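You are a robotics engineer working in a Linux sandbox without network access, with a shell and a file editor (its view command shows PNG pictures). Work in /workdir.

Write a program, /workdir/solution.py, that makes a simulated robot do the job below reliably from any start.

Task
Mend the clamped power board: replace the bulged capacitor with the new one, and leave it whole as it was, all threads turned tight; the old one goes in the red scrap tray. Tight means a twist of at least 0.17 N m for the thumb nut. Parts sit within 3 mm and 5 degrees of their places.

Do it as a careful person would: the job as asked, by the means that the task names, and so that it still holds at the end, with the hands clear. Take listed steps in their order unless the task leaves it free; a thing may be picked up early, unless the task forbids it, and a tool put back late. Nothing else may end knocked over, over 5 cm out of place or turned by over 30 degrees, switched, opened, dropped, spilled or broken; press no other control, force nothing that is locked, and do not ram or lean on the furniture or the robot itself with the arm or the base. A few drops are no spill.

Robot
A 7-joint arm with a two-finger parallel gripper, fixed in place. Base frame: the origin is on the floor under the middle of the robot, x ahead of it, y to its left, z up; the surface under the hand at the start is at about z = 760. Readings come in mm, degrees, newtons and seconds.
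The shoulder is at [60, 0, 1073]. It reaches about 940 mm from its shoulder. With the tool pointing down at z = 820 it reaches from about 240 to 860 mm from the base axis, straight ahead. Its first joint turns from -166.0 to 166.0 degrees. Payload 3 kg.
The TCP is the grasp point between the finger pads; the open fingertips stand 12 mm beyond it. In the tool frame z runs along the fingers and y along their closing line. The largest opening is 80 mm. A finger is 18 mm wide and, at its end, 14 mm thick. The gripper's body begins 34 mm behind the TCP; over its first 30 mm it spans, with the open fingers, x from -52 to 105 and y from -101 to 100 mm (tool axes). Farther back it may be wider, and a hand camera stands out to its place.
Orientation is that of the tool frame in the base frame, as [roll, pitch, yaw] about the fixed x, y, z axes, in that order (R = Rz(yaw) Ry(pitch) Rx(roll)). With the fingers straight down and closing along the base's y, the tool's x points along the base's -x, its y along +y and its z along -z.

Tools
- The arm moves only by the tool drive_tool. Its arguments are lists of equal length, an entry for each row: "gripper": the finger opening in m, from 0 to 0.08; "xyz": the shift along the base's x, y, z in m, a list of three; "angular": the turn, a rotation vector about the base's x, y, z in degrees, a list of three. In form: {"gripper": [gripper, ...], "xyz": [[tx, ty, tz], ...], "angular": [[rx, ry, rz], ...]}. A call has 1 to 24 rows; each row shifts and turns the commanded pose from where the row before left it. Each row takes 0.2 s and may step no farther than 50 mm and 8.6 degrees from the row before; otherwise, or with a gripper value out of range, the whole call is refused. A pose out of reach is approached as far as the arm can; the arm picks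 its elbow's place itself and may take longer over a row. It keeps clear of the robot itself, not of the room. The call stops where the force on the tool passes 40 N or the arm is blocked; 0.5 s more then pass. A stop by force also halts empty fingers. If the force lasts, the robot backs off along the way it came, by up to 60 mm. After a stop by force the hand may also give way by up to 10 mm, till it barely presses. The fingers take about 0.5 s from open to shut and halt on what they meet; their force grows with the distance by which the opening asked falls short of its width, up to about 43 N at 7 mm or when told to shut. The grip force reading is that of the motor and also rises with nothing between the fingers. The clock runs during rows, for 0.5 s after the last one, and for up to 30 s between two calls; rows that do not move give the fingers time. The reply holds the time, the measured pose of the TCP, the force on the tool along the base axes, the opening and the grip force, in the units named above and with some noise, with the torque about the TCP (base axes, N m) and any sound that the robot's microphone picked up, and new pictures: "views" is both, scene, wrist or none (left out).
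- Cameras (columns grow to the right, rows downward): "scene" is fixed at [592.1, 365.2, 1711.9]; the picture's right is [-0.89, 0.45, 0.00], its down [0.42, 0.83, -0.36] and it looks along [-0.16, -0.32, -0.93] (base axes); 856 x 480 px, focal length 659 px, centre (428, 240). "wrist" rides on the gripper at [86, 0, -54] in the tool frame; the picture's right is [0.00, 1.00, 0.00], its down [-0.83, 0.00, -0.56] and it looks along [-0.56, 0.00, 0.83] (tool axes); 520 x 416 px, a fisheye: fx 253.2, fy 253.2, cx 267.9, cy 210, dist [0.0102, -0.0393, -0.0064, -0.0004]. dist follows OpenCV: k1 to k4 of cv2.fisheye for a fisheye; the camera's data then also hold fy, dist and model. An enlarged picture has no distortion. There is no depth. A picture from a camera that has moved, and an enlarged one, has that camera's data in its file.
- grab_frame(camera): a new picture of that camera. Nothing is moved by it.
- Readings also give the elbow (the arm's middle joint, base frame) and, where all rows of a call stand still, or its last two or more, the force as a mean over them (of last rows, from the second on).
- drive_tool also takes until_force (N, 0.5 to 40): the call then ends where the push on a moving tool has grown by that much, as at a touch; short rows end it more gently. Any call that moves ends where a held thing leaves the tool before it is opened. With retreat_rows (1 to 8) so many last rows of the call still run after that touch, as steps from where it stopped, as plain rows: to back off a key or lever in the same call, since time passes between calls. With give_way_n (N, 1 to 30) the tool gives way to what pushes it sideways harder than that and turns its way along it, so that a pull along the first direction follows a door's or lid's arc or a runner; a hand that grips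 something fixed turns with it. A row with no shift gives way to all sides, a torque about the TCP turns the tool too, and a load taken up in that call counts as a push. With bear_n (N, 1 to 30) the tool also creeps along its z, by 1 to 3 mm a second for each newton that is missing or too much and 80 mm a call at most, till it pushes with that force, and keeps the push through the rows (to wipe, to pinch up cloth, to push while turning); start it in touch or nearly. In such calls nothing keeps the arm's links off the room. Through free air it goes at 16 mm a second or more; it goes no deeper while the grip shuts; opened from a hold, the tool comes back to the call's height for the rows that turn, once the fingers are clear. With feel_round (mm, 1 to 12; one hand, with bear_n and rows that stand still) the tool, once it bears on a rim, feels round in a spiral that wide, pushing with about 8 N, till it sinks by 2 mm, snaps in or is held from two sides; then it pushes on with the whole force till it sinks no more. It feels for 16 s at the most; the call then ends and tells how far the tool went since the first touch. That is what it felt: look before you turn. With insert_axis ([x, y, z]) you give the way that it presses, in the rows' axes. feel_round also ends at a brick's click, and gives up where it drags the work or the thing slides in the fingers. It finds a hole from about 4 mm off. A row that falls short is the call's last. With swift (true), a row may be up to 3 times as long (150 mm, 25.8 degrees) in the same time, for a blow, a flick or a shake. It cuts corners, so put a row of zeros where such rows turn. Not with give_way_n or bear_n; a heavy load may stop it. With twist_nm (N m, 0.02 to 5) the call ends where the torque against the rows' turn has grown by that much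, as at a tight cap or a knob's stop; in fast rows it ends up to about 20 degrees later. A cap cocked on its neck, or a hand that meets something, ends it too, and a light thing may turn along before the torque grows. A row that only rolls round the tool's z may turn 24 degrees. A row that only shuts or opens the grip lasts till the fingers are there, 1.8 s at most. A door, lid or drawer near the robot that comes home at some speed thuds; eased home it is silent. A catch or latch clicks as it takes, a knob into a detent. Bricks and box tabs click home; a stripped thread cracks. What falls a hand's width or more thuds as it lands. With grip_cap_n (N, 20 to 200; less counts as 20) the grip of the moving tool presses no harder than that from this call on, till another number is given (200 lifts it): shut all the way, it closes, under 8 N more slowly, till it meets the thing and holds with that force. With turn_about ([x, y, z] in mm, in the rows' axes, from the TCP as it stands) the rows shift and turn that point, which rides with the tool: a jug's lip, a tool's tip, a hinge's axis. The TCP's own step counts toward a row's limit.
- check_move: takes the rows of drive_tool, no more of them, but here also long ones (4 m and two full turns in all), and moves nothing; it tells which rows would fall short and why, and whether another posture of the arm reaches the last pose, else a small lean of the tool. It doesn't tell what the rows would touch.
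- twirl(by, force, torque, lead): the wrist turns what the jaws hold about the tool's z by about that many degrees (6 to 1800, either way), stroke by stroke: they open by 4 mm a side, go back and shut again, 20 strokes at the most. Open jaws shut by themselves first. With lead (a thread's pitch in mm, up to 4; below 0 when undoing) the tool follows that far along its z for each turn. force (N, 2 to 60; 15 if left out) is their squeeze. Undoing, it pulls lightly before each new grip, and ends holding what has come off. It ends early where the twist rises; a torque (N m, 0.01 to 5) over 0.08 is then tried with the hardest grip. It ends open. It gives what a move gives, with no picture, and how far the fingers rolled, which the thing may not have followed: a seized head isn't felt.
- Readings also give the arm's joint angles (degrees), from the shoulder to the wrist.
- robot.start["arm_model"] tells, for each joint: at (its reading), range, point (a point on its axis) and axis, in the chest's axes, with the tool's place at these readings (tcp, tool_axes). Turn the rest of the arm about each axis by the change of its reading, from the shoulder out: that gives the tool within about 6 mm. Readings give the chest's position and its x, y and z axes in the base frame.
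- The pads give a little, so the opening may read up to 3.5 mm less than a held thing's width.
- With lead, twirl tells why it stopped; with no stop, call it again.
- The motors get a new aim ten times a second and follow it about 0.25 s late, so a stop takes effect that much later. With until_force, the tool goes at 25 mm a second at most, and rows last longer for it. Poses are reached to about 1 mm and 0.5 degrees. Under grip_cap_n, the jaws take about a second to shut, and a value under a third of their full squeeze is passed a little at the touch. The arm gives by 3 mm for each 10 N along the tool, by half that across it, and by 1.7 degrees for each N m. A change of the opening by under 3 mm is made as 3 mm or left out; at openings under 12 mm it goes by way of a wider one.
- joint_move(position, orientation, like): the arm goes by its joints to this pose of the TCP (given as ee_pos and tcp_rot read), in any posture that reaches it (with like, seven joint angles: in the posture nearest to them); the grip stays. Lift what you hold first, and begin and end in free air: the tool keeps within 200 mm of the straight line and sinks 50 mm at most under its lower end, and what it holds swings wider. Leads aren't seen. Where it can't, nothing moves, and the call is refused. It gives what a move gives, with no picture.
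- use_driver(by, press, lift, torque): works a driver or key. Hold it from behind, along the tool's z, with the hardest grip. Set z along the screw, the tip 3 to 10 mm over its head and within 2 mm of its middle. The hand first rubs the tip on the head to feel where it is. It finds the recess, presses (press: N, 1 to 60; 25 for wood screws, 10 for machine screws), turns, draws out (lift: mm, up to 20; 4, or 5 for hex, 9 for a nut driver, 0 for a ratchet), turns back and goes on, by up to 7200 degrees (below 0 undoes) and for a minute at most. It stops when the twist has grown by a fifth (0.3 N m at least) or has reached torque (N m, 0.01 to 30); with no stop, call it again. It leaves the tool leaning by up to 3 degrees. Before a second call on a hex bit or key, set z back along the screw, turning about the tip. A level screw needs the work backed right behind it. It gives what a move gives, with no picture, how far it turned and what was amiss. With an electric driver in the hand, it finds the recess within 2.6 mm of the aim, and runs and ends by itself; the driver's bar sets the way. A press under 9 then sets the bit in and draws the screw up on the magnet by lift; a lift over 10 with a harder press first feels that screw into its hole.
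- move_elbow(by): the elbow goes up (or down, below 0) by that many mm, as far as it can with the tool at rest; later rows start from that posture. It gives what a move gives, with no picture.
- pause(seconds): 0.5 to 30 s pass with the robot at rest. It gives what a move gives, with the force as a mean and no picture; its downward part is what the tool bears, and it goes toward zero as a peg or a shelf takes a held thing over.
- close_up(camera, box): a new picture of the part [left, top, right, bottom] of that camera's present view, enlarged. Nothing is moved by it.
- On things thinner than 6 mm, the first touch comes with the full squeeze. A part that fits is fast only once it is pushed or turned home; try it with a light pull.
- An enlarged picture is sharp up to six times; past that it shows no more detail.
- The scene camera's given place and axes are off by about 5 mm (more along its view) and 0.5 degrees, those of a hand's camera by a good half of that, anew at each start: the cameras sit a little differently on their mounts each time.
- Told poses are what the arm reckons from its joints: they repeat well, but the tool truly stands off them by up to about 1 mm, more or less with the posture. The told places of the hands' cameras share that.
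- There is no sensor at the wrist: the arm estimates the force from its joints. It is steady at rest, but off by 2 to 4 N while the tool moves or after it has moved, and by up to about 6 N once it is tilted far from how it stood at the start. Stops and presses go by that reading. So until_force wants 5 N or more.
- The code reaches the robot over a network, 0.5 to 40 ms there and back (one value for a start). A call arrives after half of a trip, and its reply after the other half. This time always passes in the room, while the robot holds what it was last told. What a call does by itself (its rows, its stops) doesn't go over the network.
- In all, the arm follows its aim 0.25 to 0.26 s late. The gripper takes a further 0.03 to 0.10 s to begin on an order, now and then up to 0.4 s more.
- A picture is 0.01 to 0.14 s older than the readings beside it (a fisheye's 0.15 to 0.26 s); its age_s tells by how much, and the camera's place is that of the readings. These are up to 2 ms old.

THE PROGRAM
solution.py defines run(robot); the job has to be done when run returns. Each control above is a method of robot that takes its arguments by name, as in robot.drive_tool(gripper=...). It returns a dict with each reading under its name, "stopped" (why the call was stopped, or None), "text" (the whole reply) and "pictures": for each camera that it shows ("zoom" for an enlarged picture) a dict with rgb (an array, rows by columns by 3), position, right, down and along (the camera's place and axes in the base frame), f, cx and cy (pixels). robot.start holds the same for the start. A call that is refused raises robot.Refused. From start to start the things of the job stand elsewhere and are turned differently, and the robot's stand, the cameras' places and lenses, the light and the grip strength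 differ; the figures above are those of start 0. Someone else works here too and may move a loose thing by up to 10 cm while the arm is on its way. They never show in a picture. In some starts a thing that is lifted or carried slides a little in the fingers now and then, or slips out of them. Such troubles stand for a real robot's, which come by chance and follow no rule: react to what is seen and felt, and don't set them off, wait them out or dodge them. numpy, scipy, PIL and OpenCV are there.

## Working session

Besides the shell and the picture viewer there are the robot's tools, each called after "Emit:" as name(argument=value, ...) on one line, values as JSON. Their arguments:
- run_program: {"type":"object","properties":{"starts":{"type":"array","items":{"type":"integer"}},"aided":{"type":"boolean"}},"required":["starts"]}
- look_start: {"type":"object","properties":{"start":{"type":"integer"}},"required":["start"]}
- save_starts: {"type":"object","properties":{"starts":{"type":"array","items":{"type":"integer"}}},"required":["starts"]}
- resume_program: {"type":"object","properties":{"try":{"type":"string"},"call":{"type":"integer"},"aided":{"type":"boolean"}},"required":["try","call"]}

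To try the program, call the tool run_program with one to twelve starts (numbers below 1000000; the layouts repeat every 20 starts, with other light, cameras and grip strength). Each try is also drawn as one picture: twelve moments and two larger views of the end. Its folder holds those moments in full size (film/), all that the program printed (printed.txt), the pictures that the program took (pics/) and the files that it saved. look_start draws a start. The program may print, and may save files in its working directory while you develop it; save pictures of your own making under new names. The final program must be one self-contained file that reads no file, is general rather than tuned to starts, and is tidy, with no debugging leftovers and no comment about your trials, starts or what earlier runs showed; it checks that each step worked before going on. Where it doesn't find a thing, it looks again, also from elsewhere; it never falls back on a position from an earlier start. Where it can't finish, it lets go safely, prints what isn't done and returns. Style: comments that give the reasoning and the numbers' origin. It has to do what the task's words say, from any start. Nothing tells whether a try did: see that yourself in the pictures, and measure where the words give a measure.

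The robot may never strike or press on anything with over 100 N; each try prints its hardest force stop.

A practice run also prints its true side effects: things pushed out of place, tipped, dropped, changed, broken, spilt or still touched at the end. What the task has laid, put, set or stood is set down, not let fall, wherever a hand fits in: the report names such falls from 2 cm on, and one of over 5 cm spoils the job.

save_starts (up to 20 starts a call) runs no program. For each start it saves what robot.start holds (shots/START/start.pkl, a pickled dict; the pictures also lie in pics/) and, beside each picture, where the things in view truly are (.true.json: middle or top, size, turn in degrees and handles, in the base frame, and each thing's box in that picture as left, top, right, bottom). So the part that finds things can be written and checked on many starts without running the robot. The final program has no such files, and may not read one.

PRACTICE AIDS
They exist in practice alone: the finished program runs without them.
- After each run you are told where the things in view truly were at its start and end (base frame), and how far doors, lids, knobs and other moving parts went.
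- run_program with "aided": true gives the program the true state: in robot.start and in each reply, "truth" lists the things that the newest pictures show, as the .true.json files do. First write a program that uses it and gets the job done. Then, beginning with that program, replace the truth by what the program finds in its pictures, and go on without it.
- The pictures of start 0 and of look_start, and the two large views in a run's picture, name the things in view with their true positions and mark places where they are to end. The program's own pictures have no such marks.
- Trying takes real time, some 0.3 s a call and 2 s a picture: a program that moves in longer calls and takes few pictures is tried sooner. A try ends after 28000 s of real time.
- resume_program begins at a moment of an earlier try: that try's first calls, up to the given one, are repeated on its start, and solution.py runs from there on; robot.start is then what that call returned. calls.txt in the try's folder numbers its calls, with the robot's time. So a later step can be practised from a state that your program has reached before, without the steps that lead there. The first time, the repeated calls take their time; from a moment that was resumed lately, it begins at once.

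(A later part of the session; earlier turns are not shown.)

Emit:
run_program(starts=[48130,48131,48132,48133,48134,48135,48136,48137,48138,48139])

```text
start 48130: the program ran to its end; ended at 1184 s after 430 calls; force stops 0; side effects: none; picture: runs/078_start48130/film.png
truly, at the start (base frame, mm): hold-down bar middle [552.0, 240.0, 830.0], turned -45.0 degrees; new capacitor middle [773.0, 139.0, 785.0], turned -37.0 degrees; thumb nut middle [485.0, 307.0, 841.0], turned -45.0 degrees; thumb nut middle [618.0, 174.0, 841.0], turned -45.0 degrees; bulged capacitor middle [552.0, 240.0, 806.0], turned -45.0 degrees; scrap top [407.0, 414.0, 764.0], turned -45.0 degrees
truly, at the end (base frame, mm): hold-down bar middle [552.0, 240.0, 830.0], turned -45.0 degrees; new capacitor middle [552.0, 240.0, 806.0], turned -45.0 degrees; thumb nut middle [485.0, 307.0, 841.0], turned 116.0 degrees; thumb nut middle [618.0, 174.0, 841.0], turned -143.0 degrees; bulged capacitor middle [385.0, 392.0, 776.0], turned -45.0 degrees; scrap top [407.0, 414.0, 764.0], turned -45.0 degrees; red scrap tray middle [407.0, 414.0, 775.0], turned -45.0 degrees; small parts cabinet middle [647.0, 491.0, 884.0], turned 135.0 degrees
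The board is mended.

start 48131: the program ran to its end; ended at 1257 s after 465 calls; force stops 0; side effects: none; picture: runs/078_start48131/film.png
truly, at the start (base frame, mm): hold-down bar middle [410.0, -220.0, 830.0], turned -90.0 degrees; new capacitor middle [369.0, -445.0, 785.0], turned -67.0 degrees; thumb nut middle [410.0, -126.0, 841.0], turned -90.0 degrees; thumb nut middle [410.0, -314.0, 841.0], turned -90.0 degrees; bulged capacitor middle [410.0, -220.0, 806.0], turned -90.0 degrees; scrap top [430.0, 5.0, 764.0], turned -90.0 degrees; capacitor holder middle [369.0, -445.0, 768.0], turned -67.0 degrees; small parts cabinet middle [655.0, -110.0, 884.0], turned 90.0 degrees; red scrap tray middle [430.0, 5.0, 775.0], turned -90.0 degrees
truly, at the end (base frame, mm): hold-down bar middle [410.0, -220.0, 830.0], turned -90.0 degrees; new capacitor middle [410.0, -220.0, 806.0], turned -90.0 degrees; thumb nut middle [410.0, -126.0, 841.0], turned -112.0 degrees; thumb nut middle [410.0, -314.0, 841.0], turned -41.0 degrees; bulged capacitor middle [408.0, 7.0, 776.0], turned -90.0 degrees; scrap top [430.0, 5.0, 764.0], turned -90.0 degrees; red scrap tray middle [430.0, 5.0, 775.0], turned -90.0 degrees; small parts cabinet middle [655.0, -110.0, 884.0], turned 90.0 degrees
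Trying again: the thumb nut isn't where it was a moment ago.
The board is mended.

start 48132: the program ran to its end; ended at 1193 s after 436 calls; force stops 0; side effects: none; picture: runs/078_start48132/film.png
truly, at the start (base frame, mm): hold-down bar middle [481.0, 240.0, 830.0], turned -45.0 degrees; new capacitor middle [686.0, 154.0, 785.0], turned -43.0 degrees; thumb nut middle [414.0, 307.0, 841.0], turned -45.0 degrees; thumb nut middle [547.0, 174.0, 841.0], turned -45.0 degrees; bulged capacitor middle [481.0, 240.0, 806.0], turned -45.0 degrees; scrap top [336.0, 414.0, 764.0], turned -45.0 degrees; small drawer marked RESISTORS middle [661.0, 417.0, 967.0], slid to 0.0 (shut 0.0, open 110.0); small drawer marked FEET middle [581.0, 497.0, 967.0], slid to 0.0 (shut 0.0, open 110.0); small drawer marked SALVAGE middle [502.0, 576.0, 967.0], slid to 0.0 (shut 0.0, open 110.0); small parts cabinet middle [576.0, 491.0, 884.0], turned 135.0 degrees; small drawer marked CELLS middle [502.0, 576.0, 911.0], slid to 0.0 (shut 0.0, open 110.0); red scrap tray middle [336.0, 414.0, 775.0], turned -45.0 degrees; capacitor holder middle [686.0, 154.0, 768.0], turned -43.0 degrees
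truly, at the end (base frame, mm): hold-down bar middle [481.0, 240.0, 830.0], turned -45.0 degrees; new capacitor middle [481.0, 240.0, 806.0], turned -45.0 degrees; thumb nut middle [414.0, 307.0, 841.0], turned 92.0 degrees; thumb nut middle [547.0, 174.0, 841.0], turned -163.0 degrees; bulged capacitor middle [323.0, 398.0, 776.0], turned -45.0 degrees; scrap top [336.0, 414.0, 764.0], turned -45.0 degrees; red scrap tray middle [336.0, 414.0, 775.0], turned -45.0 degrees; small drawer marked SALVAGE middle [502.0, 576.0, 967.0], slid to 0.0 (shut 0.0, open 110.0); small drawer marked CELLS middle [502.0, 576.0, 911.0], slid to 0.0 (shut 0.0, open 110.0); small drawer marked FEET middle [581.0, 497.0, 967.0], slid to 0.0 (shut 0.0, open 110.0); small parts cabinet middle [576.0, 491.0, 884.0], turned 135.0 degrees; small drawer marked RESISTORS middle [661.0, 417.0, 967.0], slid to 0.0 (shut 0.0, open 110.0)
truly, parts that move: small drawer marked RESISTORS slides from 0 (shut) to 110 (open) mm: 0 at the start, 0 to 0 on the way, 0 at the end; small drawer marked FEET slides from 0 (shut) to 110 (open) mm: 0 at the start, 0 to 0 on the way, 0 at the end; small drawer marked SALVAGE slides from 0 (shut) to 110 (open) mm: 0 at the start, 0 to 0 on the way, 0 at the end; small drawer marked CELLS slides from 0 (shut) to 110 (open) mm: 0 at the start, 0 to 0 on the way, 0 at the end
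The board is mended.

start 48133: the program ran to its end; ended at 1267 s after 464 calls; force stops 0; side effects: none; picture: runs/078_start48133/film.png
truly, at the start (base frame, mm): hold-down bar middle [516.0, 64.0, 830.0], turned -45.0 degrees; new capacitor middle [716.0, -56.0, 785.0], turned -66.0 degrees; thumb nut middle [450.0, 130.0, 841.0], turned -45.0 degrees; thumb nut middle [583.0, -3.0, 841.0], turned -45.0 degrees; bulged capacitor middle [516.0, 64.0, 806.0], turned -45.0 degrees; scrap top [371.0, 237.0, 764.0], turned -45.0 degrees; small parts cabinet middle [612.0, 315.0, 884.0], turned 135.0 degrees; red scrap tray middle [371.0, 237.0, 775.0], turned -45.0 degrees
truly, at the end (base frame, mm): hold-down bar middle [517.0, 64.0, 830.0], turned -45.0 degrees; new capacitor middle [516.0, 64.0, 806.0], turned -45.0 degrees; thumb nut middle [450.0, 130.0, 841.0], turned -112.0 degrees; thumb nut middle [583.0, -3.0, 841.0], turned 155.0 degrees; bulged capacitor middle [356.0, 219.0, 776.0], turned -45.0 degrees; scrap top [371.0, 237.0, 764.0], turned -45.0 degrees; red scrap tray middle [371.0, 237.0, 775.0], turned -45.0 degrees; small parts cabinet middle [612.0, 315.0, 884.0], turned 135.0 degrees
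Trying again: the thumb nut isn't where it was a moment ago.
The board is mended.

start 48134: the program ran to its end; ended at 1197 s after 425 calls; force stops 2, the hardest at 40 N; side effects: none; picture: runs/078_start48134/film.png
truly, at the start (base frame, mm): hold-down bar middle [410.0, -170.0, 830.0], turned -90.0 degrees; new capacitor middle [432.0, -356.0, 785.0], turned -103.0 degrees; thumb nut middle [410.0, -76.0, 841.0], turned -90.0 degrees; thumb nut middle [410.0, -264.0, 841.0], turned -90.0 degrees; bulged capacitor middle [410.0, -170.0, 806.0], turned -90.0 degrees; scrap top [430.0, 55.0, 764.0], turned -90.0 degrees; capacitor holder middle [432.0, -356.0, 768.0], turned -103.0 degrees; small parts cabinet middle [655.0, -60.0, 884.0], turned 90.0 degrees; red scrap tray middle [430.0, 55.0, 775.0], turned -90.0 degrees
truly, at the end (base frame, mm): hold-down bar middle [410.0, -170.0, 830.0], turned -90.0 degrees; new capacitor middle [410.0, -170.0, 806.0], turned -90.0 degrees; thumb nut middle [410.0, -76.0, 841.0], turned -108.0 degrees; thumb nut middle [410.0, -264.0, 841.0], turned -111.0 degrees; bulged capacitor middle [411.0, 52.0, 776.0], turned -90.0 degrees; scrap top [430.0, 55.0, 764.0], turned -90.0 degrees; red scrap tray middle [430.0, 55.0, 775.0], turned -90.0 degrees; small parts cabinet middle [655.0, -60.0, 884.0], turned 90.0 degrees
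The board is mended.

start 48135: the program ran to its end; ended at 1196 s after 444 calls; force stops 0; side effects: none; picture: runs/078_start48135/film.png
truly, at the start (base frame, mm): hold-down bar middle [552.0, 240.0, 830.0], turned -45.0 degrees; new capacitor middle [767.0, 145.0, 785.0], turned -32.0 degrees; thumb nut middle [485.0, 307.0, 841.0], turned -45.0 degrees; thumb nut middle [618.0, 174.0, 841.0], turned -45.0 degrees; bulged capacitor middle [552.0, 240.0, 806.0], turned -45.0 degrees; scrap top [407.0, 414.0, 764.0], turned -45.0 degrees; red scrap tray middle [407.0, 414.0, 775.0], turned -45.0 degrees; small parts cabinet middle [647.0, 491.0, 884.0], turned 135.0 degrees
truly, at the end (base frame, mm): hold-down bar middle [552.0, 241.0, 830.0], turned -45.0 degrees; new capacitor middle [552.0, 240.0, 806.0], turned -45.0 degrees; thumb nut middle [485.0, 307.0, 841.0], turned 68.0 degrees; thumb nut middle [618.0, 174.0, 841.0], turned -144.0 degrees; bulged capacitor middle [392.0, 402.0, 776.0], turned -45.0 degrees; scrap top [407.0, 414.0, 764.0], turned -45.0 degrees; red scrap tray middle [407.0, 414.0, 775.0], turned -45.0 degrees; small parts cabinet middle [647.0, 491.0, 884.0], turned 135.0 degrees
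The board is mended.

start 48136: the program ran to its end; ended at 1201 s after 446 calls; force stops 0; side effects: none; picture: runs/078_start48136/film.png
truly, at the start (base frame, mm): hold-down bar middle [622.0, 170.0, 830.0], turned -45.0 degrees; new capacitor middle [857.0, 50.0, 785.0], turned -38.0 degrees; thumb nut middle [556.0, 236.0, 841.0], turned -45.0 degrees; thumb nut middle [689.0, 103.0, 841.0], turned -45.0 degrees; bulged capacitor middle [622.0, 170.0, 806.0], turned -45.0 degrees; scrap top [477.0, 343.0, 764.0], turned -45.0 degrees; red scrap tray middle [477.0, 343.0, 775.0], turned -45.0 degrees; small parts cabinet middle [718.0, 421.0, 884.0], turned 135.0 degrees
truly, at the end (base frame, mm): hold-down bar middle [623.0, 170.0, 830.0], turned -45.0 degrees; new capacitor middle [622.0, 170.0, 806.0], turned -45.0 degrees; thumb nut middle [556.0, 236.0, 841.0], turned 65.0 degrees; thumb nut middle [689.0, 103.0, 841.0], turned 3.0 degrees; bulged capacitor middle [455.0, 322.0, 776.0], turned -45.0 degrees; scrap top [477.0, 343.0, 764.0], turned -45.0 degrees; red scrap tray middle [477.0, 343.0, 775.0], turned -45.0 degrees; small parts cabinet middle [718.0, 421.0, 884.0], turned 135.0 degrees
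The board is mended.

start 48137: the program ran to its end; ended at 1198 s after 442 calls; force stops 0; side effects: none; picture: runs/078_start48137/film.png
truly, at the start (base frame, mm): hold-down bar middle [220.0, 560.0, 830.0], turned 0.0 degrees; new capacitor middle [414.0, 483.0, 785.0], turned 5.0 degrees; thumb nut middle [126.0, 560.0, 841.0], turned 0.0 degrees; thumb nut middle [314.0, 560.0, 841.0], turned 0.0 degrees; bulged capacitor middle [220.0, 560.0, 806.0], turned 0.0 degrees; scrap top [-5.0, 580.0, 764.0], turned 0.0 degrees; red scrap tray middle [-5.0, 580.0, 775.0], turned 0.0 degrees; small parts cabinet middle [110.0, 805.0, 884.0], turned 180.0 degrees; capacitor holder middle [414.0, 483.0, 768.0], turned 5.0 degrees
truly, at the end (base frame, mm): hold-down bar middle [221.0, 560.0, 830.0], turned 0.0 degrees; new capacitor middle [220.0, 560.0, 806.0], turned 0.0 degrees; thumb nut middle [126.0, 560.0, 841.0], turned 158.0 degrees; thumb nut middle [314.0, 560.0, 841.0], turned -148.0 degrees; bulged capacitor middle [4.0, 564.0, 776.0], turned 13.0 degrees; scrap top [-5.0, 580.0, 764.0], turned 0.0 degrees; red scrap tray middle [-5.0, 580.0, 775.0], turned 0.0 degrees; small parts cabinet middle [110.0, 805.0, 884.0], turned 180.0 degrees
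Trying again: the thumb nut slipped out of the fingers.
The board is mended.

start 48138: the program ran to its end; ended at 681 s after 206 calls; force stops 0; side effects: none; picture: runs/078_start48138/film.png
truly, at the start (base frame, mm): hold-down bar middle [410.0, 240.0, 830.0], turned -45.0 degrees; new capacitor middle [485.0, 66.0, 785.0], turned -59.0 degrees; thumb nut middle [344.0, 307.0, 841.0], turned -45.0 degrees; thumb nut middle [477.0, 174.0, 841.0], turned -45.0 degrees; bulged capacitor middle [410.0, 240.0, 806.0], turned -45.0 degrees; scrap top [265.0, 414.0, 764.0], turned -45.0 degrees; small parts cabinet middle [506.0, 491.0, 884.0], turned 135.0 degrees; red scrap tray middle [265.0, 414.0, 775.0], turned -45.0 degrees
truly, at the end (base frame, mm): hold-down bar middle [309.0, 241.0, 779.0], turned -56.0 degrees; new capacitor middle [485.0, 66.0, 785.0], turned -59.0 degrees; thumb nut middle [334.0, 163.0, 767.0], turned 107.0 degrees; thumb nut middle [560.0, 105.0, 767.0], turned 92.0 degrees; bulged capacitor middle [410.0, 240.0, 806.0], turned -45.0 degrees; scrap top [265.0, 414.0, 764.0], turned -45.0 degrees; red scrap tray middle [265.0, 414.0, 775.0], turned -45.0 degrees; capacitor holder middle [485.0, 66.0, 768.0], turned -59.0 degrees; small parts cabinet middle [506.0, 491.0, 884.0], turned 135.0 degrees
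Trying again: the bar slipped out of the fingers.
Trying again: there was no room for the fingers at the bar.
Trying again: there was no room for the fingers at the bar.
Trying again: there was no room for the fingers at the bar.
Trying again: there was no room for the fingers at the bar.
Trying again: there was no room for the fingers at the bar.
Stopped: there was no room for the fingers at the bar. Not done: lift off the bar; put the bulged capacitor in the tray; fit the new capacitor; put the bar back; tighten the first nut; tighten the second nut; see that the bulged capacitor is still in the tray.

start 48139: the program ran to its end; ended at 1202 s after 434 calls; force stops 0; side effects: none; picture: runs/078_start48139/film.png
truly, at the start (base frame, mm): hold-down bar middle [460.0, -270.0, 830.0], turned -90.0 degrees; new capacitor middle [497.0, -473.0, 785.0], turned -91.0 degrees; thumb nut middle [460.0, -176.0, 841.0], turned -90.0 degrees; thumb nut middle [460.0, -364.0, 841.0], turned -90.0 degrees; bulged capacitor middle [460.0, -270.0, 806.0], turned -90.0 degrees; scrap top [480.0, -45.0, 764.0], turned -90.0 degrees; red scrap tray middle [480.0, -45.0, 775.0], turned -90.0 degrees; small parts cabinet middle [705.0, -160.0, 884.0], turned 90.0 degrees
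truly, at the end (base frame, mm): hold-down bar middle [460.0, -270.0, 830.0], turned -90.0 degrees; new capacitor middle [460.0, -270.0, 806.0], turned -90.0 degrees; thumb nut middle [460.0, -176.0, 841.0], turned -146.0 degrees; thumb nut middle [460.0, -364.0, 841.0], turned -69.0 degrees; bulged capacitor middle [458.0, -46.0, 776.0], turned -90.0 degrees; scrap top [480.0, -45.0, 764.0], turned -90.0 degrees; red scrap tray middle [480.0, -45.0, 775.0], turned -90.0 degrees; small parts cabinet middle [705.0, -160.0, 884.0], turned 90.0 degrees
The board is mended.
```

View /workdir/runs/078_start48138/film.png

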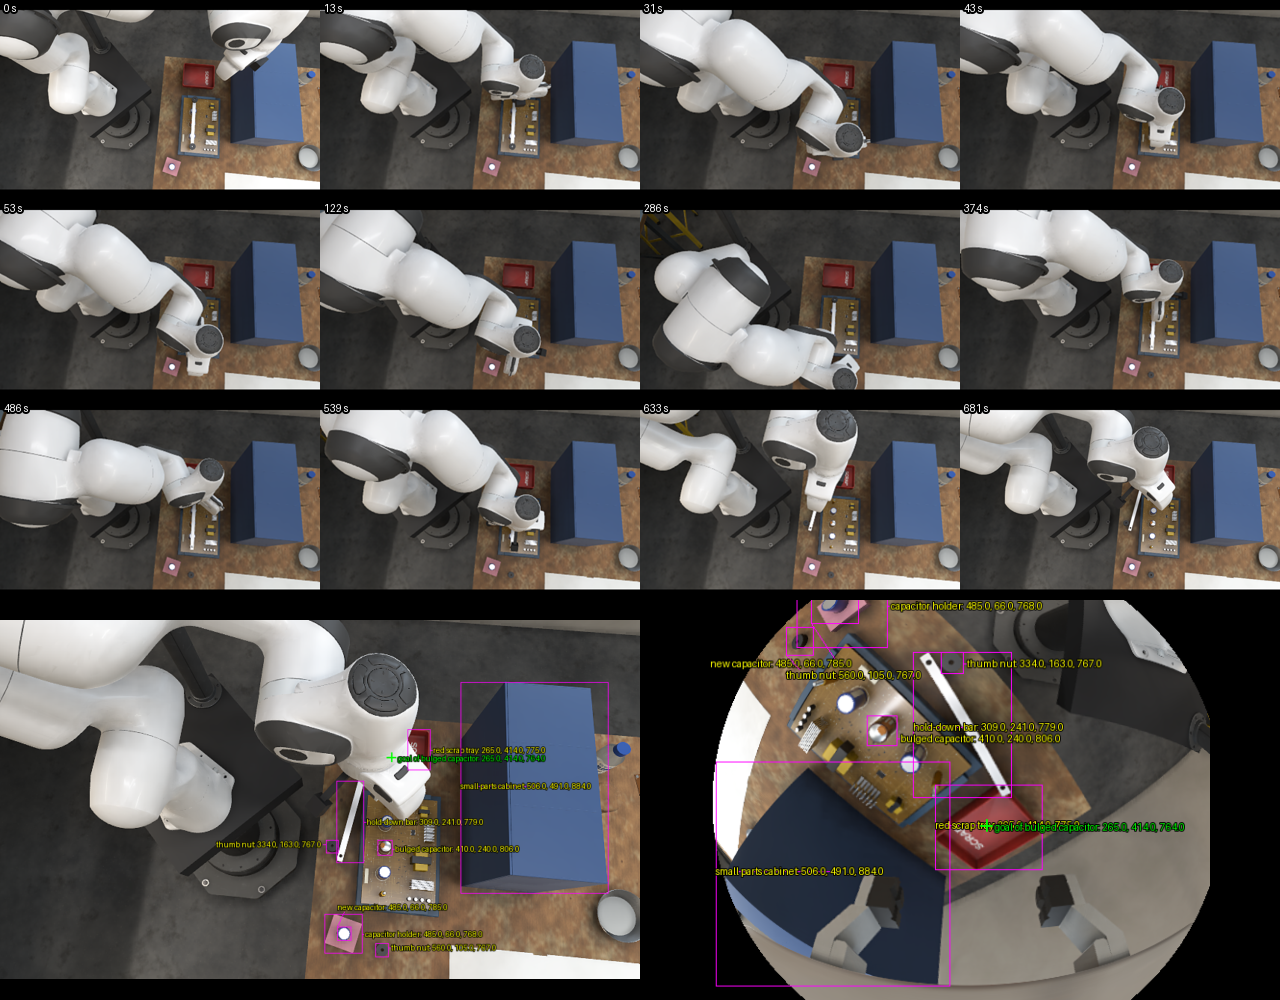

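```bash
cd /workdir && ls runs/078_start48138 runs/078_start48138/pics | head -100; sed -n '130,210p' runs/078_start48138/calls.txt | cut -c1-170
```

```text
runs/078_start48138:
calls.txt
film
film.png
pics
printed.txt
solution.py

runs/078_start48138/pics:
000_scene.json
000_scene.png
000_wrist.json
000_wrist.png
004_wrist.json
004_wrist.png
009_zoom.json
009_zoom.png
010_zoom.json
010_zoom.png
014_zoom.json
014_zoom.png
019_zoom.json
019_zoom.png
024_zoom.json
024_zoom.png
028_zoom.json
028_zoom.png
033_zoom.json
033_zoom.png
037_zoom.json
037_zoom.png
042_wrist.json
042_wrist.png
047_wrist.json
047_wrist.png
051_wrist.json
051_wrist.png
056_zoom.json
056_zoom.png
063_wrist.json
063_wrist.png
075_zoom.json
075_zoom.png
080_zoom.json
080_zoom.png
099_zoom.json
099_zoom.png
106_wrist.json
106_wrist.png
116_zoom.json
116_zoom.png
121_zoom.json
121_zoom.png
148_zoom.json
148_zoom.png
154_wrist.json
154_wrist.png
170_wrist.json
170_wrist.png
174_wrist.json
174_wrist.png
179_wrist.json
179_wrist.png
184_wrist.json
184_wrist.png
188_wrist.json
188_wrist.png
193_wrist.json
193_wrist.png
197_wrist.json
197_wrist.png
203_wrist.json
203_wrist.png
210_wrist.json
210_wrist.png
216_wrist.json
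216_wrist.png
222_wrist.json
222_wrist.png
229_wrist.json
229_wrist.png
130 522.0 s drive_tool
131 527.9 s joint_move
132 527.9 s check_move
133 528.9 s drive_tool
134 529.8 s drive_tool
135 529.8 s grab_frame
136 531.6 s check_move
137 534.6 s drive_tool
138 535.9 s drive_tool
139 539.4 s drive_tool
140 540.5 s drive_tool
141 542.6 s drive_tool
142 544.9 s check_move
143 545.6 s drive_tool
144 547.0 s drive_tool
145 549.3 s drive_tool
146 551.8 s joint_move
147 551.9 s check_move
148 554.0 s drive_tool
149 554.9 s drive_tool
150 554.9 s grab_frame
151 559.2 s check_move
152 562.5 s drive_tool
153 563.5 s drive_tool
154 563.5 s grab_frame
155 564.0 s check_move
156 568.6 s drive_tool
157 569.5 s drive_tool
158 569.5 s grab_frame
159 578.6 s check_move
160 580.5 s drive_tool
161 581.8 s drive_tool
162 583.1 s drive_tool
163 583.1 s grab_frame
164 590.8 s check_move
165 592.7 s drive_tool
166 593.6 s drive_tool
167 593.7 s grab_frame
168 598.8 s check_move
169 602.1 s drive_tool
170 603.1 s drive_tool
171 603.1 s grab_frame
172 603.5 s check_move
173 608.4 s drive_tool
174 609.3 s drive_tool
175 609.3 s grab_frame
176 620.7 s drive_tool
177 623.0 s joint_move
178 623.2 s check_move
179 625.3 s drive_tool
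180 626.2 s drive_tool
181 626.2 s grab_frame
182 632.9 s drive_tool
183 634.1 s joint_move
184 634.3 s check_move
185 636.5 s drive_tool
186 637.4 s drive_tool
187 637.4 s grab_frame
188 643.7 s drive_tool
189 644.7 s joint_move
190 645.0 s check_move
191 647.1 s drive_tool
192 648.0 s drive_tool
193 648.1 s grab_frame
194 654.6 s drive_tool
195 656.3 s joint_move
196 656.5 s check_move
197 658.3 s drive_tool
198 659.2 s drive_tool
199 659.2 s grab_frame
200 665.1 s drive_tool
201 666.3 s joint_move
202 666.6 s check_move
203 668.8 s drive_tool
204 669.7 s drive_tool
205 669.7 s grab_frame
206 680.6 s drive_tool
```

```bash
cd /workdir && python - <<'E'
from PIL import Image
ims=[Image.open(f'runs/078_start48138/pics/{n}_wrist.png') for n in ('154','170','174','179','184','188','193','197','203')]
W,H=520,416
t=Image.new('RGB',(W*3,H*3))
for i,m in enumerate(ims): t.paste(m,((i%3)*W,(i//3)*H))
t.save('dev/t.png')
E
grep -n "^def \|^class \|    def " src/e_bench.py src/g_worker.py src/h_job.py src/d_find.py src/c_shapes.py | cut -c1-150
```

```text
src/e_bench.py:5:class Trouble(Exception):
src/e_bench.py:10:class Blocked(Trouble):
src/e_bench.py:14:class Missing(Trouble):
src/e_bench.py:19:class Solid:
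src/e_bench.py:22:    def __init__(self, frame, low, high, cylinder=False):
src/e_bench.py:26:    def gaps(self, points):
src/e_bench.py:35:def post(frame, x, radius, top):
src/e_bench.py:50:def hand_points(width, play=0.0):
src/e_bench.py:64:class Part:
src/e_bench.py:68:    def __init__(self, name, shape, size, depth, slides, pins=0.0):
src/e_bench.py:84:    def solid(self, pose):
src/e_bench.py:87:    def laid(self, R, place):
src/e_bench.py:91:    def on_top(self, pose):
src/e_bench.py:95:    def overturned(self, pose):
src/e_bench.py:99:    def slack(self, pose, shift, height, tilt, turn):
src/e_bench.py:105:    def fit(self, views, pose, *slack, **options):
src/e_bench.py:108:    def shaken(self, views, fit):
src/e_bench.py:121:    def named_anew(self, pose):
src/e_bench.py:132:    def attitudes(self, yaw):
src/e_bench.py:141:    def holds(self, pose):
src/e_bench.py:167:    def touch(self, pose, tool):
src/e_bench.py:174:class Bench:
src/e_bench.py:177:    def __init__(self):
src/e_bench.py:192:    def solids(self, but=None):
src/e_bench.py:211:    def gaps(points, solids):
src/e_bench.py:214:    def room(self, tool, width, play, solids):
src/e_bench.py:223:    def over_board(self, part):
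src/e_bench.py:227:    def in_tray(self, part):
src/e_bench.py:231:    def free_space(self, part):
src/e_bench.py:239:        def at(points):
src/g_worker.py:5:class Worker:
src/g_worker.py:13:    def __init__(self, robot):
src/g_worker.py:20:    def way_to(self, goal):
src/g_worker.py:35:    def travel(self, choices):
src/g_worker.py:40:        def likes(goal, others):
src/g_worker.py:60:    def stand_clear(self):
src/g_worker.py:70:    def view_from(self, point, heading, swing=180, height=55.0):
src/g_worker.py:77:    def overview(self, x=0.0):
src/g_worker.py:83:    def remember(self, x=0.0):
src/g_worker.py:91:    def find_vessels(self, view):
src/g_worker.py:102:    def measure(self, shape, guess, slack, reach, radius=22.0, under=6.0):
src/g_worker.py:107:    def picture_of(self, part, pose, margin):
src/g_worker.py:110:    def face(self, part, pose):
src/g_worker.py:116:    def is_still_at(self, part, pose):
src/g_worker.py:124:    def recognise(self, part, place):
src/g_worker.py:154:    def gap_round(self, part, pose):
src/g_worker.py:158:    def could_be(self, part, pose):
src/g_worker.py:166:    def places_to_search(self, part):
src/g_worker.py:185:    def find(self, part):
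src/g_worker.py:207:    def find_stripe(self, cap):
src/g_worker.py:227:    def refit(self, part, guess, slack, others):
src/g_worker.py:241:    def take(self, part, holds=None):
src/g_worker.py:277:    def lift(self, part, pull=30.0):
src/g_worker.py:297:    def release(self, part):
src/g_worker.py:304:    def check_hold(self, part):
src/g_worker.py:321:    def seats_for(self, part, poses, over, short=2.0):
src/g_worker.py:332:    def lower_into(self, part, seat, depth, force=5.0):
src/g_worker.py:348:    def spots_for(self, part, like=None):
src/g_worker.py:371:    def set_down(self, part, poses):
src/g_worker.py:388:    def park(self, part):
src/g_worker.py:407:    def pushes_for(self, part):
src/g_worker.py:435:    def push_out(self, part):
src/g_worker.py:449:    def tip_over(self, part, toward=None):
src/h_job.py:5:class Repair(Worker):
src/h_job.py:7:    def __init__(self, robot):
src/h_job.py:11:    def steps(self):
src/h_job.py:16:        def is_off(part):
src/h_job.py:29:    def work_on(self, part, is_done, act):
src/h_job.py:55:    def let_go(self):
src/h_job.py:67:    def set_down_here(self, part):
src/h_job.py:73:    def survey(self):
src/h_job.py:93:    def find_board(self, view):
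src/h_job.py:107:    def take_stock(self):
src/h_job.py:125:    def calibrate(self):
src/h_job.py:131:        def sight(i, reach):
src/h_job.py:153:        def misfits(x):
src/h_job.py:173:    def find_bulged(self):
src/h_job.py:189:    def is_on_stud(nut):
src/h_job.py:193:    def is_down(self, nut):
src/h_job.py:197:    def is_tight(self, nut):
src/h_job.py:200:    def centre_on(self, nut):
src/h_job.py:204:    def turn_nut(self, nut, sign, torque):
src/h_job.py:220:    def reach_for_stud(self, nut):
src/h_job.py:224:    def unscrew(self, nut):
src/h_job.py:240:    def turn_over(self, nut):
src/h_job.py:250:    def screw_on(self, nut):
src/h_job.py:274:    def is_home(part):
src/h_job.py:280:    def fetch(self, part):
src/h_job.py:290:    def take_off(self, part):
src/h_job.py:297:    def is_scrapped(self, old):
src/h_job.py:301:    def scrap(self, old):
src/h_job.py:311:    def plug_in(self, new):
src/h_job.py:323:    def lay_bar(self, bar):
src/h_job.py:331:def run(robot):
src/d_find.py:5:class Plan:
src/d_find.py:8:    def __init__(self, view, centre, half, cell, z):
src/d_find.py:17:    def mean_at(self, image, offsets):
src/d_find.py:25:def blueness(rgb):
src/d_find.py:29:def lightness(rgb):
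src/d_find.py:33:def find_board(view, centre, half, cell, yaws):
src/d_find.py:60:def patches(plan, mask):
src/d_find.py:69:def find_reddish(view, centre, height, size):
src/d_find.py:81:def warmth(rgb):
src/d_find.py:85:def find_wood(view, board):
src/d_find.py:95:def find_changes(before, after, board, footprint, yaws):
src/c_shapes.py:6:def placed(edges, pose):
src/c_shapes.py:10:def overturned(shape, height, eye):
src/c_shapes.py:16:def faces(eye, least=15.0):
src/c_shapes.py:21:def barrel(eye, radius, top, foot, n):
src/c_shapes.py:32:def nut_shape(eye):
src/c_shapes.py:43:def cap_end_shape(eye):
src/c_shapes.py:51:def cap_shape(eye):
src/c_shapes.py:58:def keyed_cap_shape(eye):
src/c_shapes.py:68:def bar_shape(eye):
src/c_shapes.py:81:def socket_shape(eye):
src/c_shapes.py:87:def recess_shape(eye):
```

View /workdir/dev/t.png

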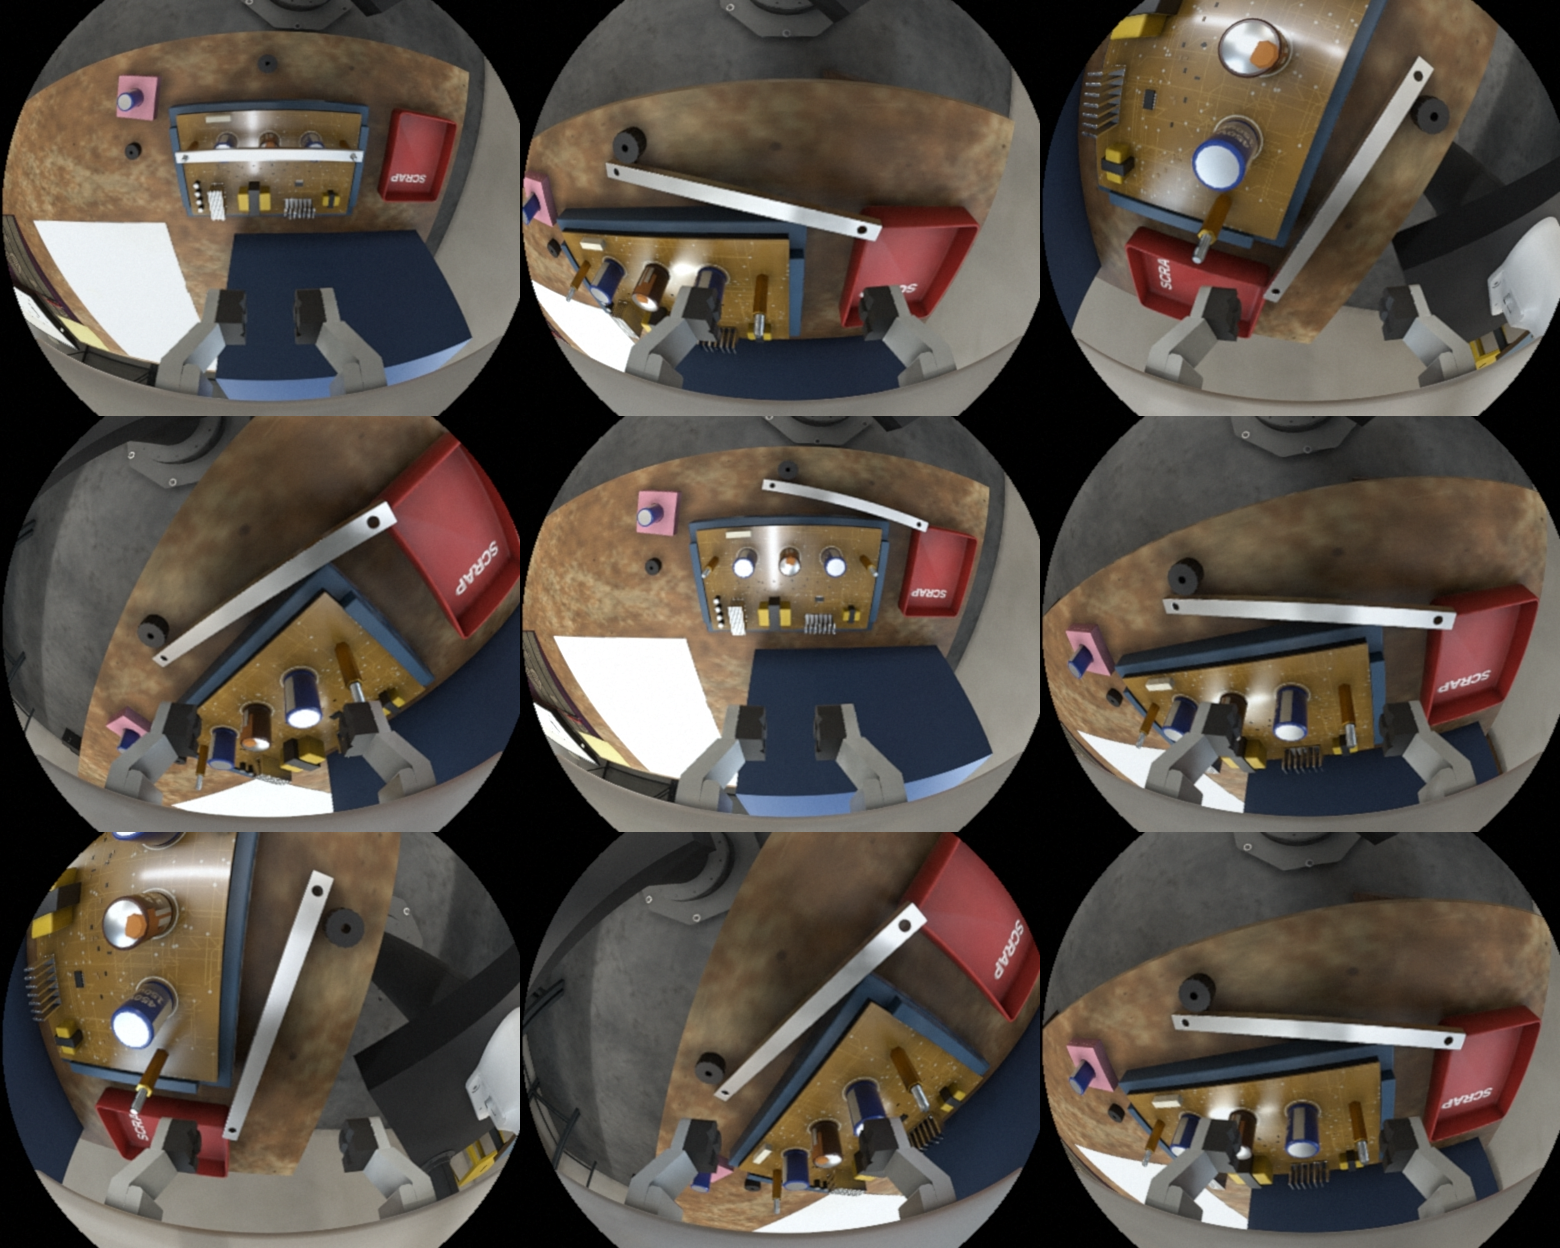

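```bash
cd /workdir && cat src/e_bench.py | sed -n 15,260p
```

```text
    """A whole search of the table found nothing."""
    patience = 3


class Solid:
    """A box, or a cylinder along z, given by two corners in a frame."""

    def __init__(self, frame, low, high, cylinder=False):
        self.into = (frame * Pose(np.add(low, high) / 2)).inverse()
        self.half, self.cylinder = np.subtract(high, low) / 2, cylinder

    def gaps(self, points):
        """Each point's distance from it; below 0 inside."""
        local = np.abs(self.into(points))
        if self.cylinder:
            local[..., 0], local[..., 1] = np.hypot(local[..., 0], local[..., 1]), 0.0
        out = local - self.half
        return np.linalg.norm(np.maximum(out, 0), axis=-1) + np.minimum(out.max(axis=-1), 0)


def post(frame, x, radius, top):
    return Solid(frame, (x - radius, -radius, 0), (x + radius, radius, top), cylinder=True)


# The hand in the tool frame. The task gives its outer bounds; the rest is measured in pictures.
# The points lie so close together that a stud can't pass between them.
HAND = np.vstack([grid(np.linspace(-20, 20, 6), np.linspace(-101, 101, 25), (-34,)),                 # body
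                  *(grid((-x, x), np.linspace(-101, 101, 25), (z,))
                    for z, x in zip(range(-42, -111, -8), (24, 28, *[31] * 7))),
                  grid((-53, -46, -39), np.linspace(-16, 16, 5), range(-47, -84, -9)),               # a box behind it
                  grid(np.linspace(30, 98, 11), np.linspace(-15, 15, 5), (-50,)),                    # camera
                  grid((108.5,), np.linspace(-15, 15, 5), (-58, -67)),
                  *(ring(min(100, -6 - 0.6 * z), (z,), 40) for z in range(-110, -241, -13))])        # wrist


def hand_points(width, play=0.0):
    """Points on the hand, and on the way that its fingers go as they shut to width from play mm wider."""
    side = (width + play) / 2
    fingers = [grid((-9, -3, 3, 9), np.outer((-1, 1), side + np.array(out)).ravel(), zs)
               for out, zs in (((-play / 2, 0, 7, 14), (TIP, 3, -6)), ((20,), (-15,)), ((27,), (-24,)))]
    return np.vstack([*fingers, HAND])


# A way to take a part: the tool in the part's frame, the width between the pads, and what it is
# good for: "fitting" (straight from above), "raising" (a lying capacitor) or just "moving".
# It is "unknown" once the part has slid out of place.
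Hold = namedtuple("Hold", "tool width cost use")


class Part:
    """A loose part. In the fitting hold the fingertips reach depth past its middle. Other holds
    may be slid along it. pose is where it was last seen or left, home where it belongs."""

    def __init__(self, name, shape, size, depth, slides, pins=0.0):
        self.name, self.shape, self.depth, self.slides = name, shape, depth, slides
        length, self.width, self.height = size
        self.round, self.two_faced = length == self.width, not pins
        self.low = np.array([-length / 2, -self.width / 2, -self.height - pins])
        self.high = np.array([length / 2, self.width / 2, 0.0])
        self.middle = (self.low + self.high) / 2
        if self.round:
            self.points = np.vstack([ring(length / 2, (0, -self.height)), ring(6, self.low[2:], 4)])
        else:
            self.points = grid(np.linspace(-length, length, 30) / 2, (self.low[1], self.high[1]), (0, -self.height))
        # A right fit gets more of the outline than this. The bar's sides match wherever it is slid to.
        self.least_share = 0.47 if self.round else 0.62
        self.pose = self.home = self.spot = self.hold = self.in_hand = None
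        self.mounted, self.lost, self.missed, self.fell = True, False, False, False

    def solid(self, pose):
        return Solid(pose, self.low, self.high, self.round)

    def laid(self, R, place):
        """Its pose with the attitude R, its middle over place and its lowest point at place's height."""
        return Pose([*(place - R @ self.middle)[:2], place[2] - (self.points @ R[2]).min()], R)

    def on_top(self, pose):
        """The pose, raised if it would reach into the table."""
        return pose.shifted(UP * max(0.0, TABLE - pose(self.points)[:, 2].min()))

    def overturned(self, pose):
        """The same body with its ends swapped."""
        return pose * Pose((0, 0, -self.height), OVER)

    def slack(self, pose, shift, height, tilt, turn):
        """A fit's slack as it lies on something, whichever of its axes is the steepest.
        The bar lies on one of its faces, so its roll is left as it is."""
        steep = np.arange(3) == np.argmax(np.abs(pose.R[2]))
        return np.r_[np.where(steep, height, shift), np.where(steep, turn, tilt) * (self.round, 1, 1)]

    def fit(self, views, pose, *slack, **options):
        return Fit(views, self.shape, pose, self.slack(pose, *slack), **options)

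    def shaken(self, views, fit):
        """A fit can catch on the wrong one of two near edges. It is begun again from a little
        way off to each side, for as long as that makes it better."""
        steps = np.diag((4, 4, 4, 10, 10, 0)) if self.round else np.vstack(
            [np.diag((5, 4, 4, 0, 3, 0)), np.outer(range(15, 91, 15), np.eye(6)[0])])
        steps = steps[steps.any(axis=1)]
        for _ in range(4):
            other = best_of(self.fit(views, fit.pose.nudged(step), 3, 4, 6, 6) for step in (*steps, *-steps))
            if other.share < fit.share + 0.01:
                break
            fit = other
        return fit

    def named_anew(self, pose):
        """Of all the frames that describe the same body, the one that the holds are made for:
        top face up, y level if it lies on its side, and else x as near to its old way as can be."""
        if self.two_faced and pose.tilt > 90:
            pose = self.overturned(pose)
        z = pose.R[:, 2]
        if not self.round:
            return pose * upright((0, 0, 0), 180 * (pose.R[:, 0] @ self.pose.R[:, 0] < 0))
        y = unit(np.cross(UP, z) if 45 < pose.tilt < 135 else np.cross(z, self.home.R[:, 0]))
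        return Pose(pose.p, np.column_stack([np.cross(y, z), y, z]))

    def attitudes(self, yaw):
        """Ways in which it may have come to rest: on a face, on its side, or propped up."""
        if not self.round:
            return [turned("xyz", (roll, pitch, yaw + turn))
                    for roll, pitch, turn in product((0, 90), (0, 8, -8, 16, -16), (0, 4, -4))]
        lying = [(90, turn) for turn in range(0, 180 if self.two_faced else 360, 15)]
        propped = [(25, turn) for turn in range(0, 360, 60)]
        return [turned("yz", angles) for angles in [(0, yaw)] + [(180, yaw)] * (not self.two_faced) + lying + propped]

    def holds(self, pose):
        """The holds at this pose in which the hand comes from above and the fingers close about level."""
        # A capacitor's body has 14 flats; the pads go on two of them.
        spins = np.arange(0, 360, 180 if not self.round else 15 if self.two_faced else 360 / 14)
        sides = [(turned("z", spin), self.width, 2 * abs(np.sin(np.radians(spin)))) for spin in spins]
        sides += [(turned("x", roll), -self.low[2], 0 if self.two_faced else 12) for roll in (90, -90)]
        # At the bar the hand stands a little toward the camera, which then sees the nearer hole.
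        asides = (0, 6, -6) if self.round else (5,)
        for (R, width, cost), pitch in product(sides, range(-180, 180, 15)):
            R = R @ turned("y", pitch) @ OVER
            across, down = pose.R[2] @ R[:, 1], -pose.R[2] @ R[:, 2]
            if abs(across) > 0.45 or down < 0.8:
                continue
            slides = [slide for slide in self.slides if abs(slide @ R[:, 1]) < 1]
            for slide, depth, aside in product(slides, (7.0, 4.5, 1.5, -1.5), asides):
                tool, use = Pose(self.middle + slide, R) * Pose((aside, 0, depth - TIP)), "moving"
                touch = self.touch(pose, tool) if self.round and width == self.width else 8 + depth
                if width == self.width and aside == asides[0]:
                    if (pitch, depth) == (0, self.depth) and not any(slide):
                        use = "fitting"
                    elif (pitch, depth, slide[2]) == (-60, 4.5, 10):
                        use = "raising"
                if touch >= 5:
                    off_middle = 0.1 * np.linalg.norm(slide) + abs(aside - asides[0])
                    yield Hold(tool, width, cost + 30 * (1 - down) + off_middle + max(0, 12 - touch) - 0.3 * depth, use)

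    def touch(self, pose, tool):
        """The length of the line along which a pad, 18 mm wide, touches a cylinder. A lying one would
        squirt out of fingertips that barely pass its middle, and none may reach up to the gripper's body."""
        x, _, z = tool.inverse()(np.outer(np.arange(0.5 - self.height, 0), UP)).T
        return np.sum((np.abs(x) < 9) & (z < TIP - 4 * (45 < pose.tilt < 135))) * (z.min() > -24)


class Bench:
    """What is known of the things on the table."""

    def __init__(self):
        # Taken at these depths, a nut or the bar leaves the fingertips 2.5 mm over the table,
        # and a capacitor in its socket leaves the gripper's body 7 mm over the studs.
        cap, ends = (CAP_WIDTH, CAP_WIDTH, CAP_HEIGHT), grid((0,), (0,), (0, 10, -8, 16, 21, -15))
        self.nuts = [Part("thumb nut", nut_shape, (NUT_WIDTH, NUT_WIDTH, NUT_HEIGHT), 4.5, grid((0,), (0,), (0, 7, -7)))
                     for _ in range(2)]
        self.bar = Part("bar", bar_shape, (BAR_LENGTH, BAR_WIDTH, BAR_HEIGHT), 1.5, grid(np.arange(-40, 41, 10), (0,)))
        self.old = Part("bulged capacitor", cap_shape, cap, 1.5, ends, PIN_LENGTH)
        self.new = Part("new capacitor", cap_shape, cap, 1.5, ends, PIN_LENGTH)
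        self.new.mounted = False
        self.parts = [*self.nuts, self.bar, self.old, self.new]
        self.board = self.holder = self.tray = self.plan = self.wood = None
        # The sound capacitors, and places where nothing more is to be set down.
        self.fixed, self.avoided = [], []

    def solids(self, but=None):
        """All that stands on the table, but for one part."""
        if self.board is None:
            return []
        solids = [Solid(self.board, (x0, y0, 0), (x1, y1, top)) for x0, x1, y0, y1, top in FIXTURES]
        solids += [post(self.board, x, 5.0, STUD_TOP) for x in (-STUD_X, STUD_X)] + self.fixed
        solids += [part.solid(part.pose) for part in self.parts if part is not but and part.pose and not part.lost]
        # The holder and the tray, whose walls are 3 mm thick, are placed to about 3 mm.
        if self.holder:
            x, y = np.divide(HOLDER_SIDES, 2) + 3
            solids += [Solid(self.holder, (-x, -y, 0), (x, y, HOLDER_TOP))]
        if self.tray:
            x, y = np.divide(TRAY_SIDES, 2) + 3
            walls = [(-x, -y, x, 9 - y), (-x, y - 9, x, y), (-x, -y, 9 - x, y), (x - 9, -y, x, y)]
            solids += [Solid(self.tray, (x0, y0, 0), (x1, y1, TRAY_RIM)) for x0, y0, x1, y1 in walls]
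            solids += [Solid(self.tray, (-x, -y, 0), (x, y, TRAY_FLOOR))]
        return solids

    @staticmethod
    def gaps(points, solids):
        return np.min([points[..., 2] - TABLE] + [solid.gaps(points) for solid in solids], axis=0)

    def room(self, tool, width, play, solids):
        """The room round the open hand, counted up to 10 mm; -inf if it would touch on its way in.
        The fingertips are meant to come close to what a part lies on, so they only have to clear."""
        points = hand_points(width, play)
        gaps = self.gaps(tool(points), solids)
        if gaps.min() < 1.5 or self.gaps(tool(points - (0, 0, 25)), solids).min() < 1.5:
            return -np.inf
        return min(10.0, gaps[points[:, 2] < TIP].min())

    def over_board(self, part):
        x0, x1, y0, y1, _ = FIXTURES[0]
        return Solid(self.board, (x0, y0, 0), (x1, y1, 200)).gaps(part.pose(part.points)).min() < 10

    def in_tray(self, part):
        local = self.tray.inverse()(part.pose(part.points))
        return np.all(2 * np.abs(local[:, :2]) < np.add(TRAY_SIDES, 4)) and local[:, 2].min() < TRAY_FLOOR + 6

    def free_space(self, part):
        """A function that tells, for points on the table, how far the bare wood reaches round them."""
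        plan = self.plan
        others = self.solids(part) + self.avoided
        others += [other.solid(other.spot) for other in self.parts if other.spot and other is not part]
        free = cv2.distanceTransform(np.pad(self.wood, 1).astype(np.uint8), cv2.DIST_L2, 5)[1:-1, 1:-1] * plan.cell
        free = np.minimum(free, np.min([solid.gaps(plan.points + UP * 4) for solid in others], axis=0))

        def at(points):
            cells = np.round((points - plan.points[0, 0])[..., :2] / plan.cell).astype(int).clip(0, len(free) - 1)
            return free[cells[..., 1], cells[..., 0]]
        return at
```

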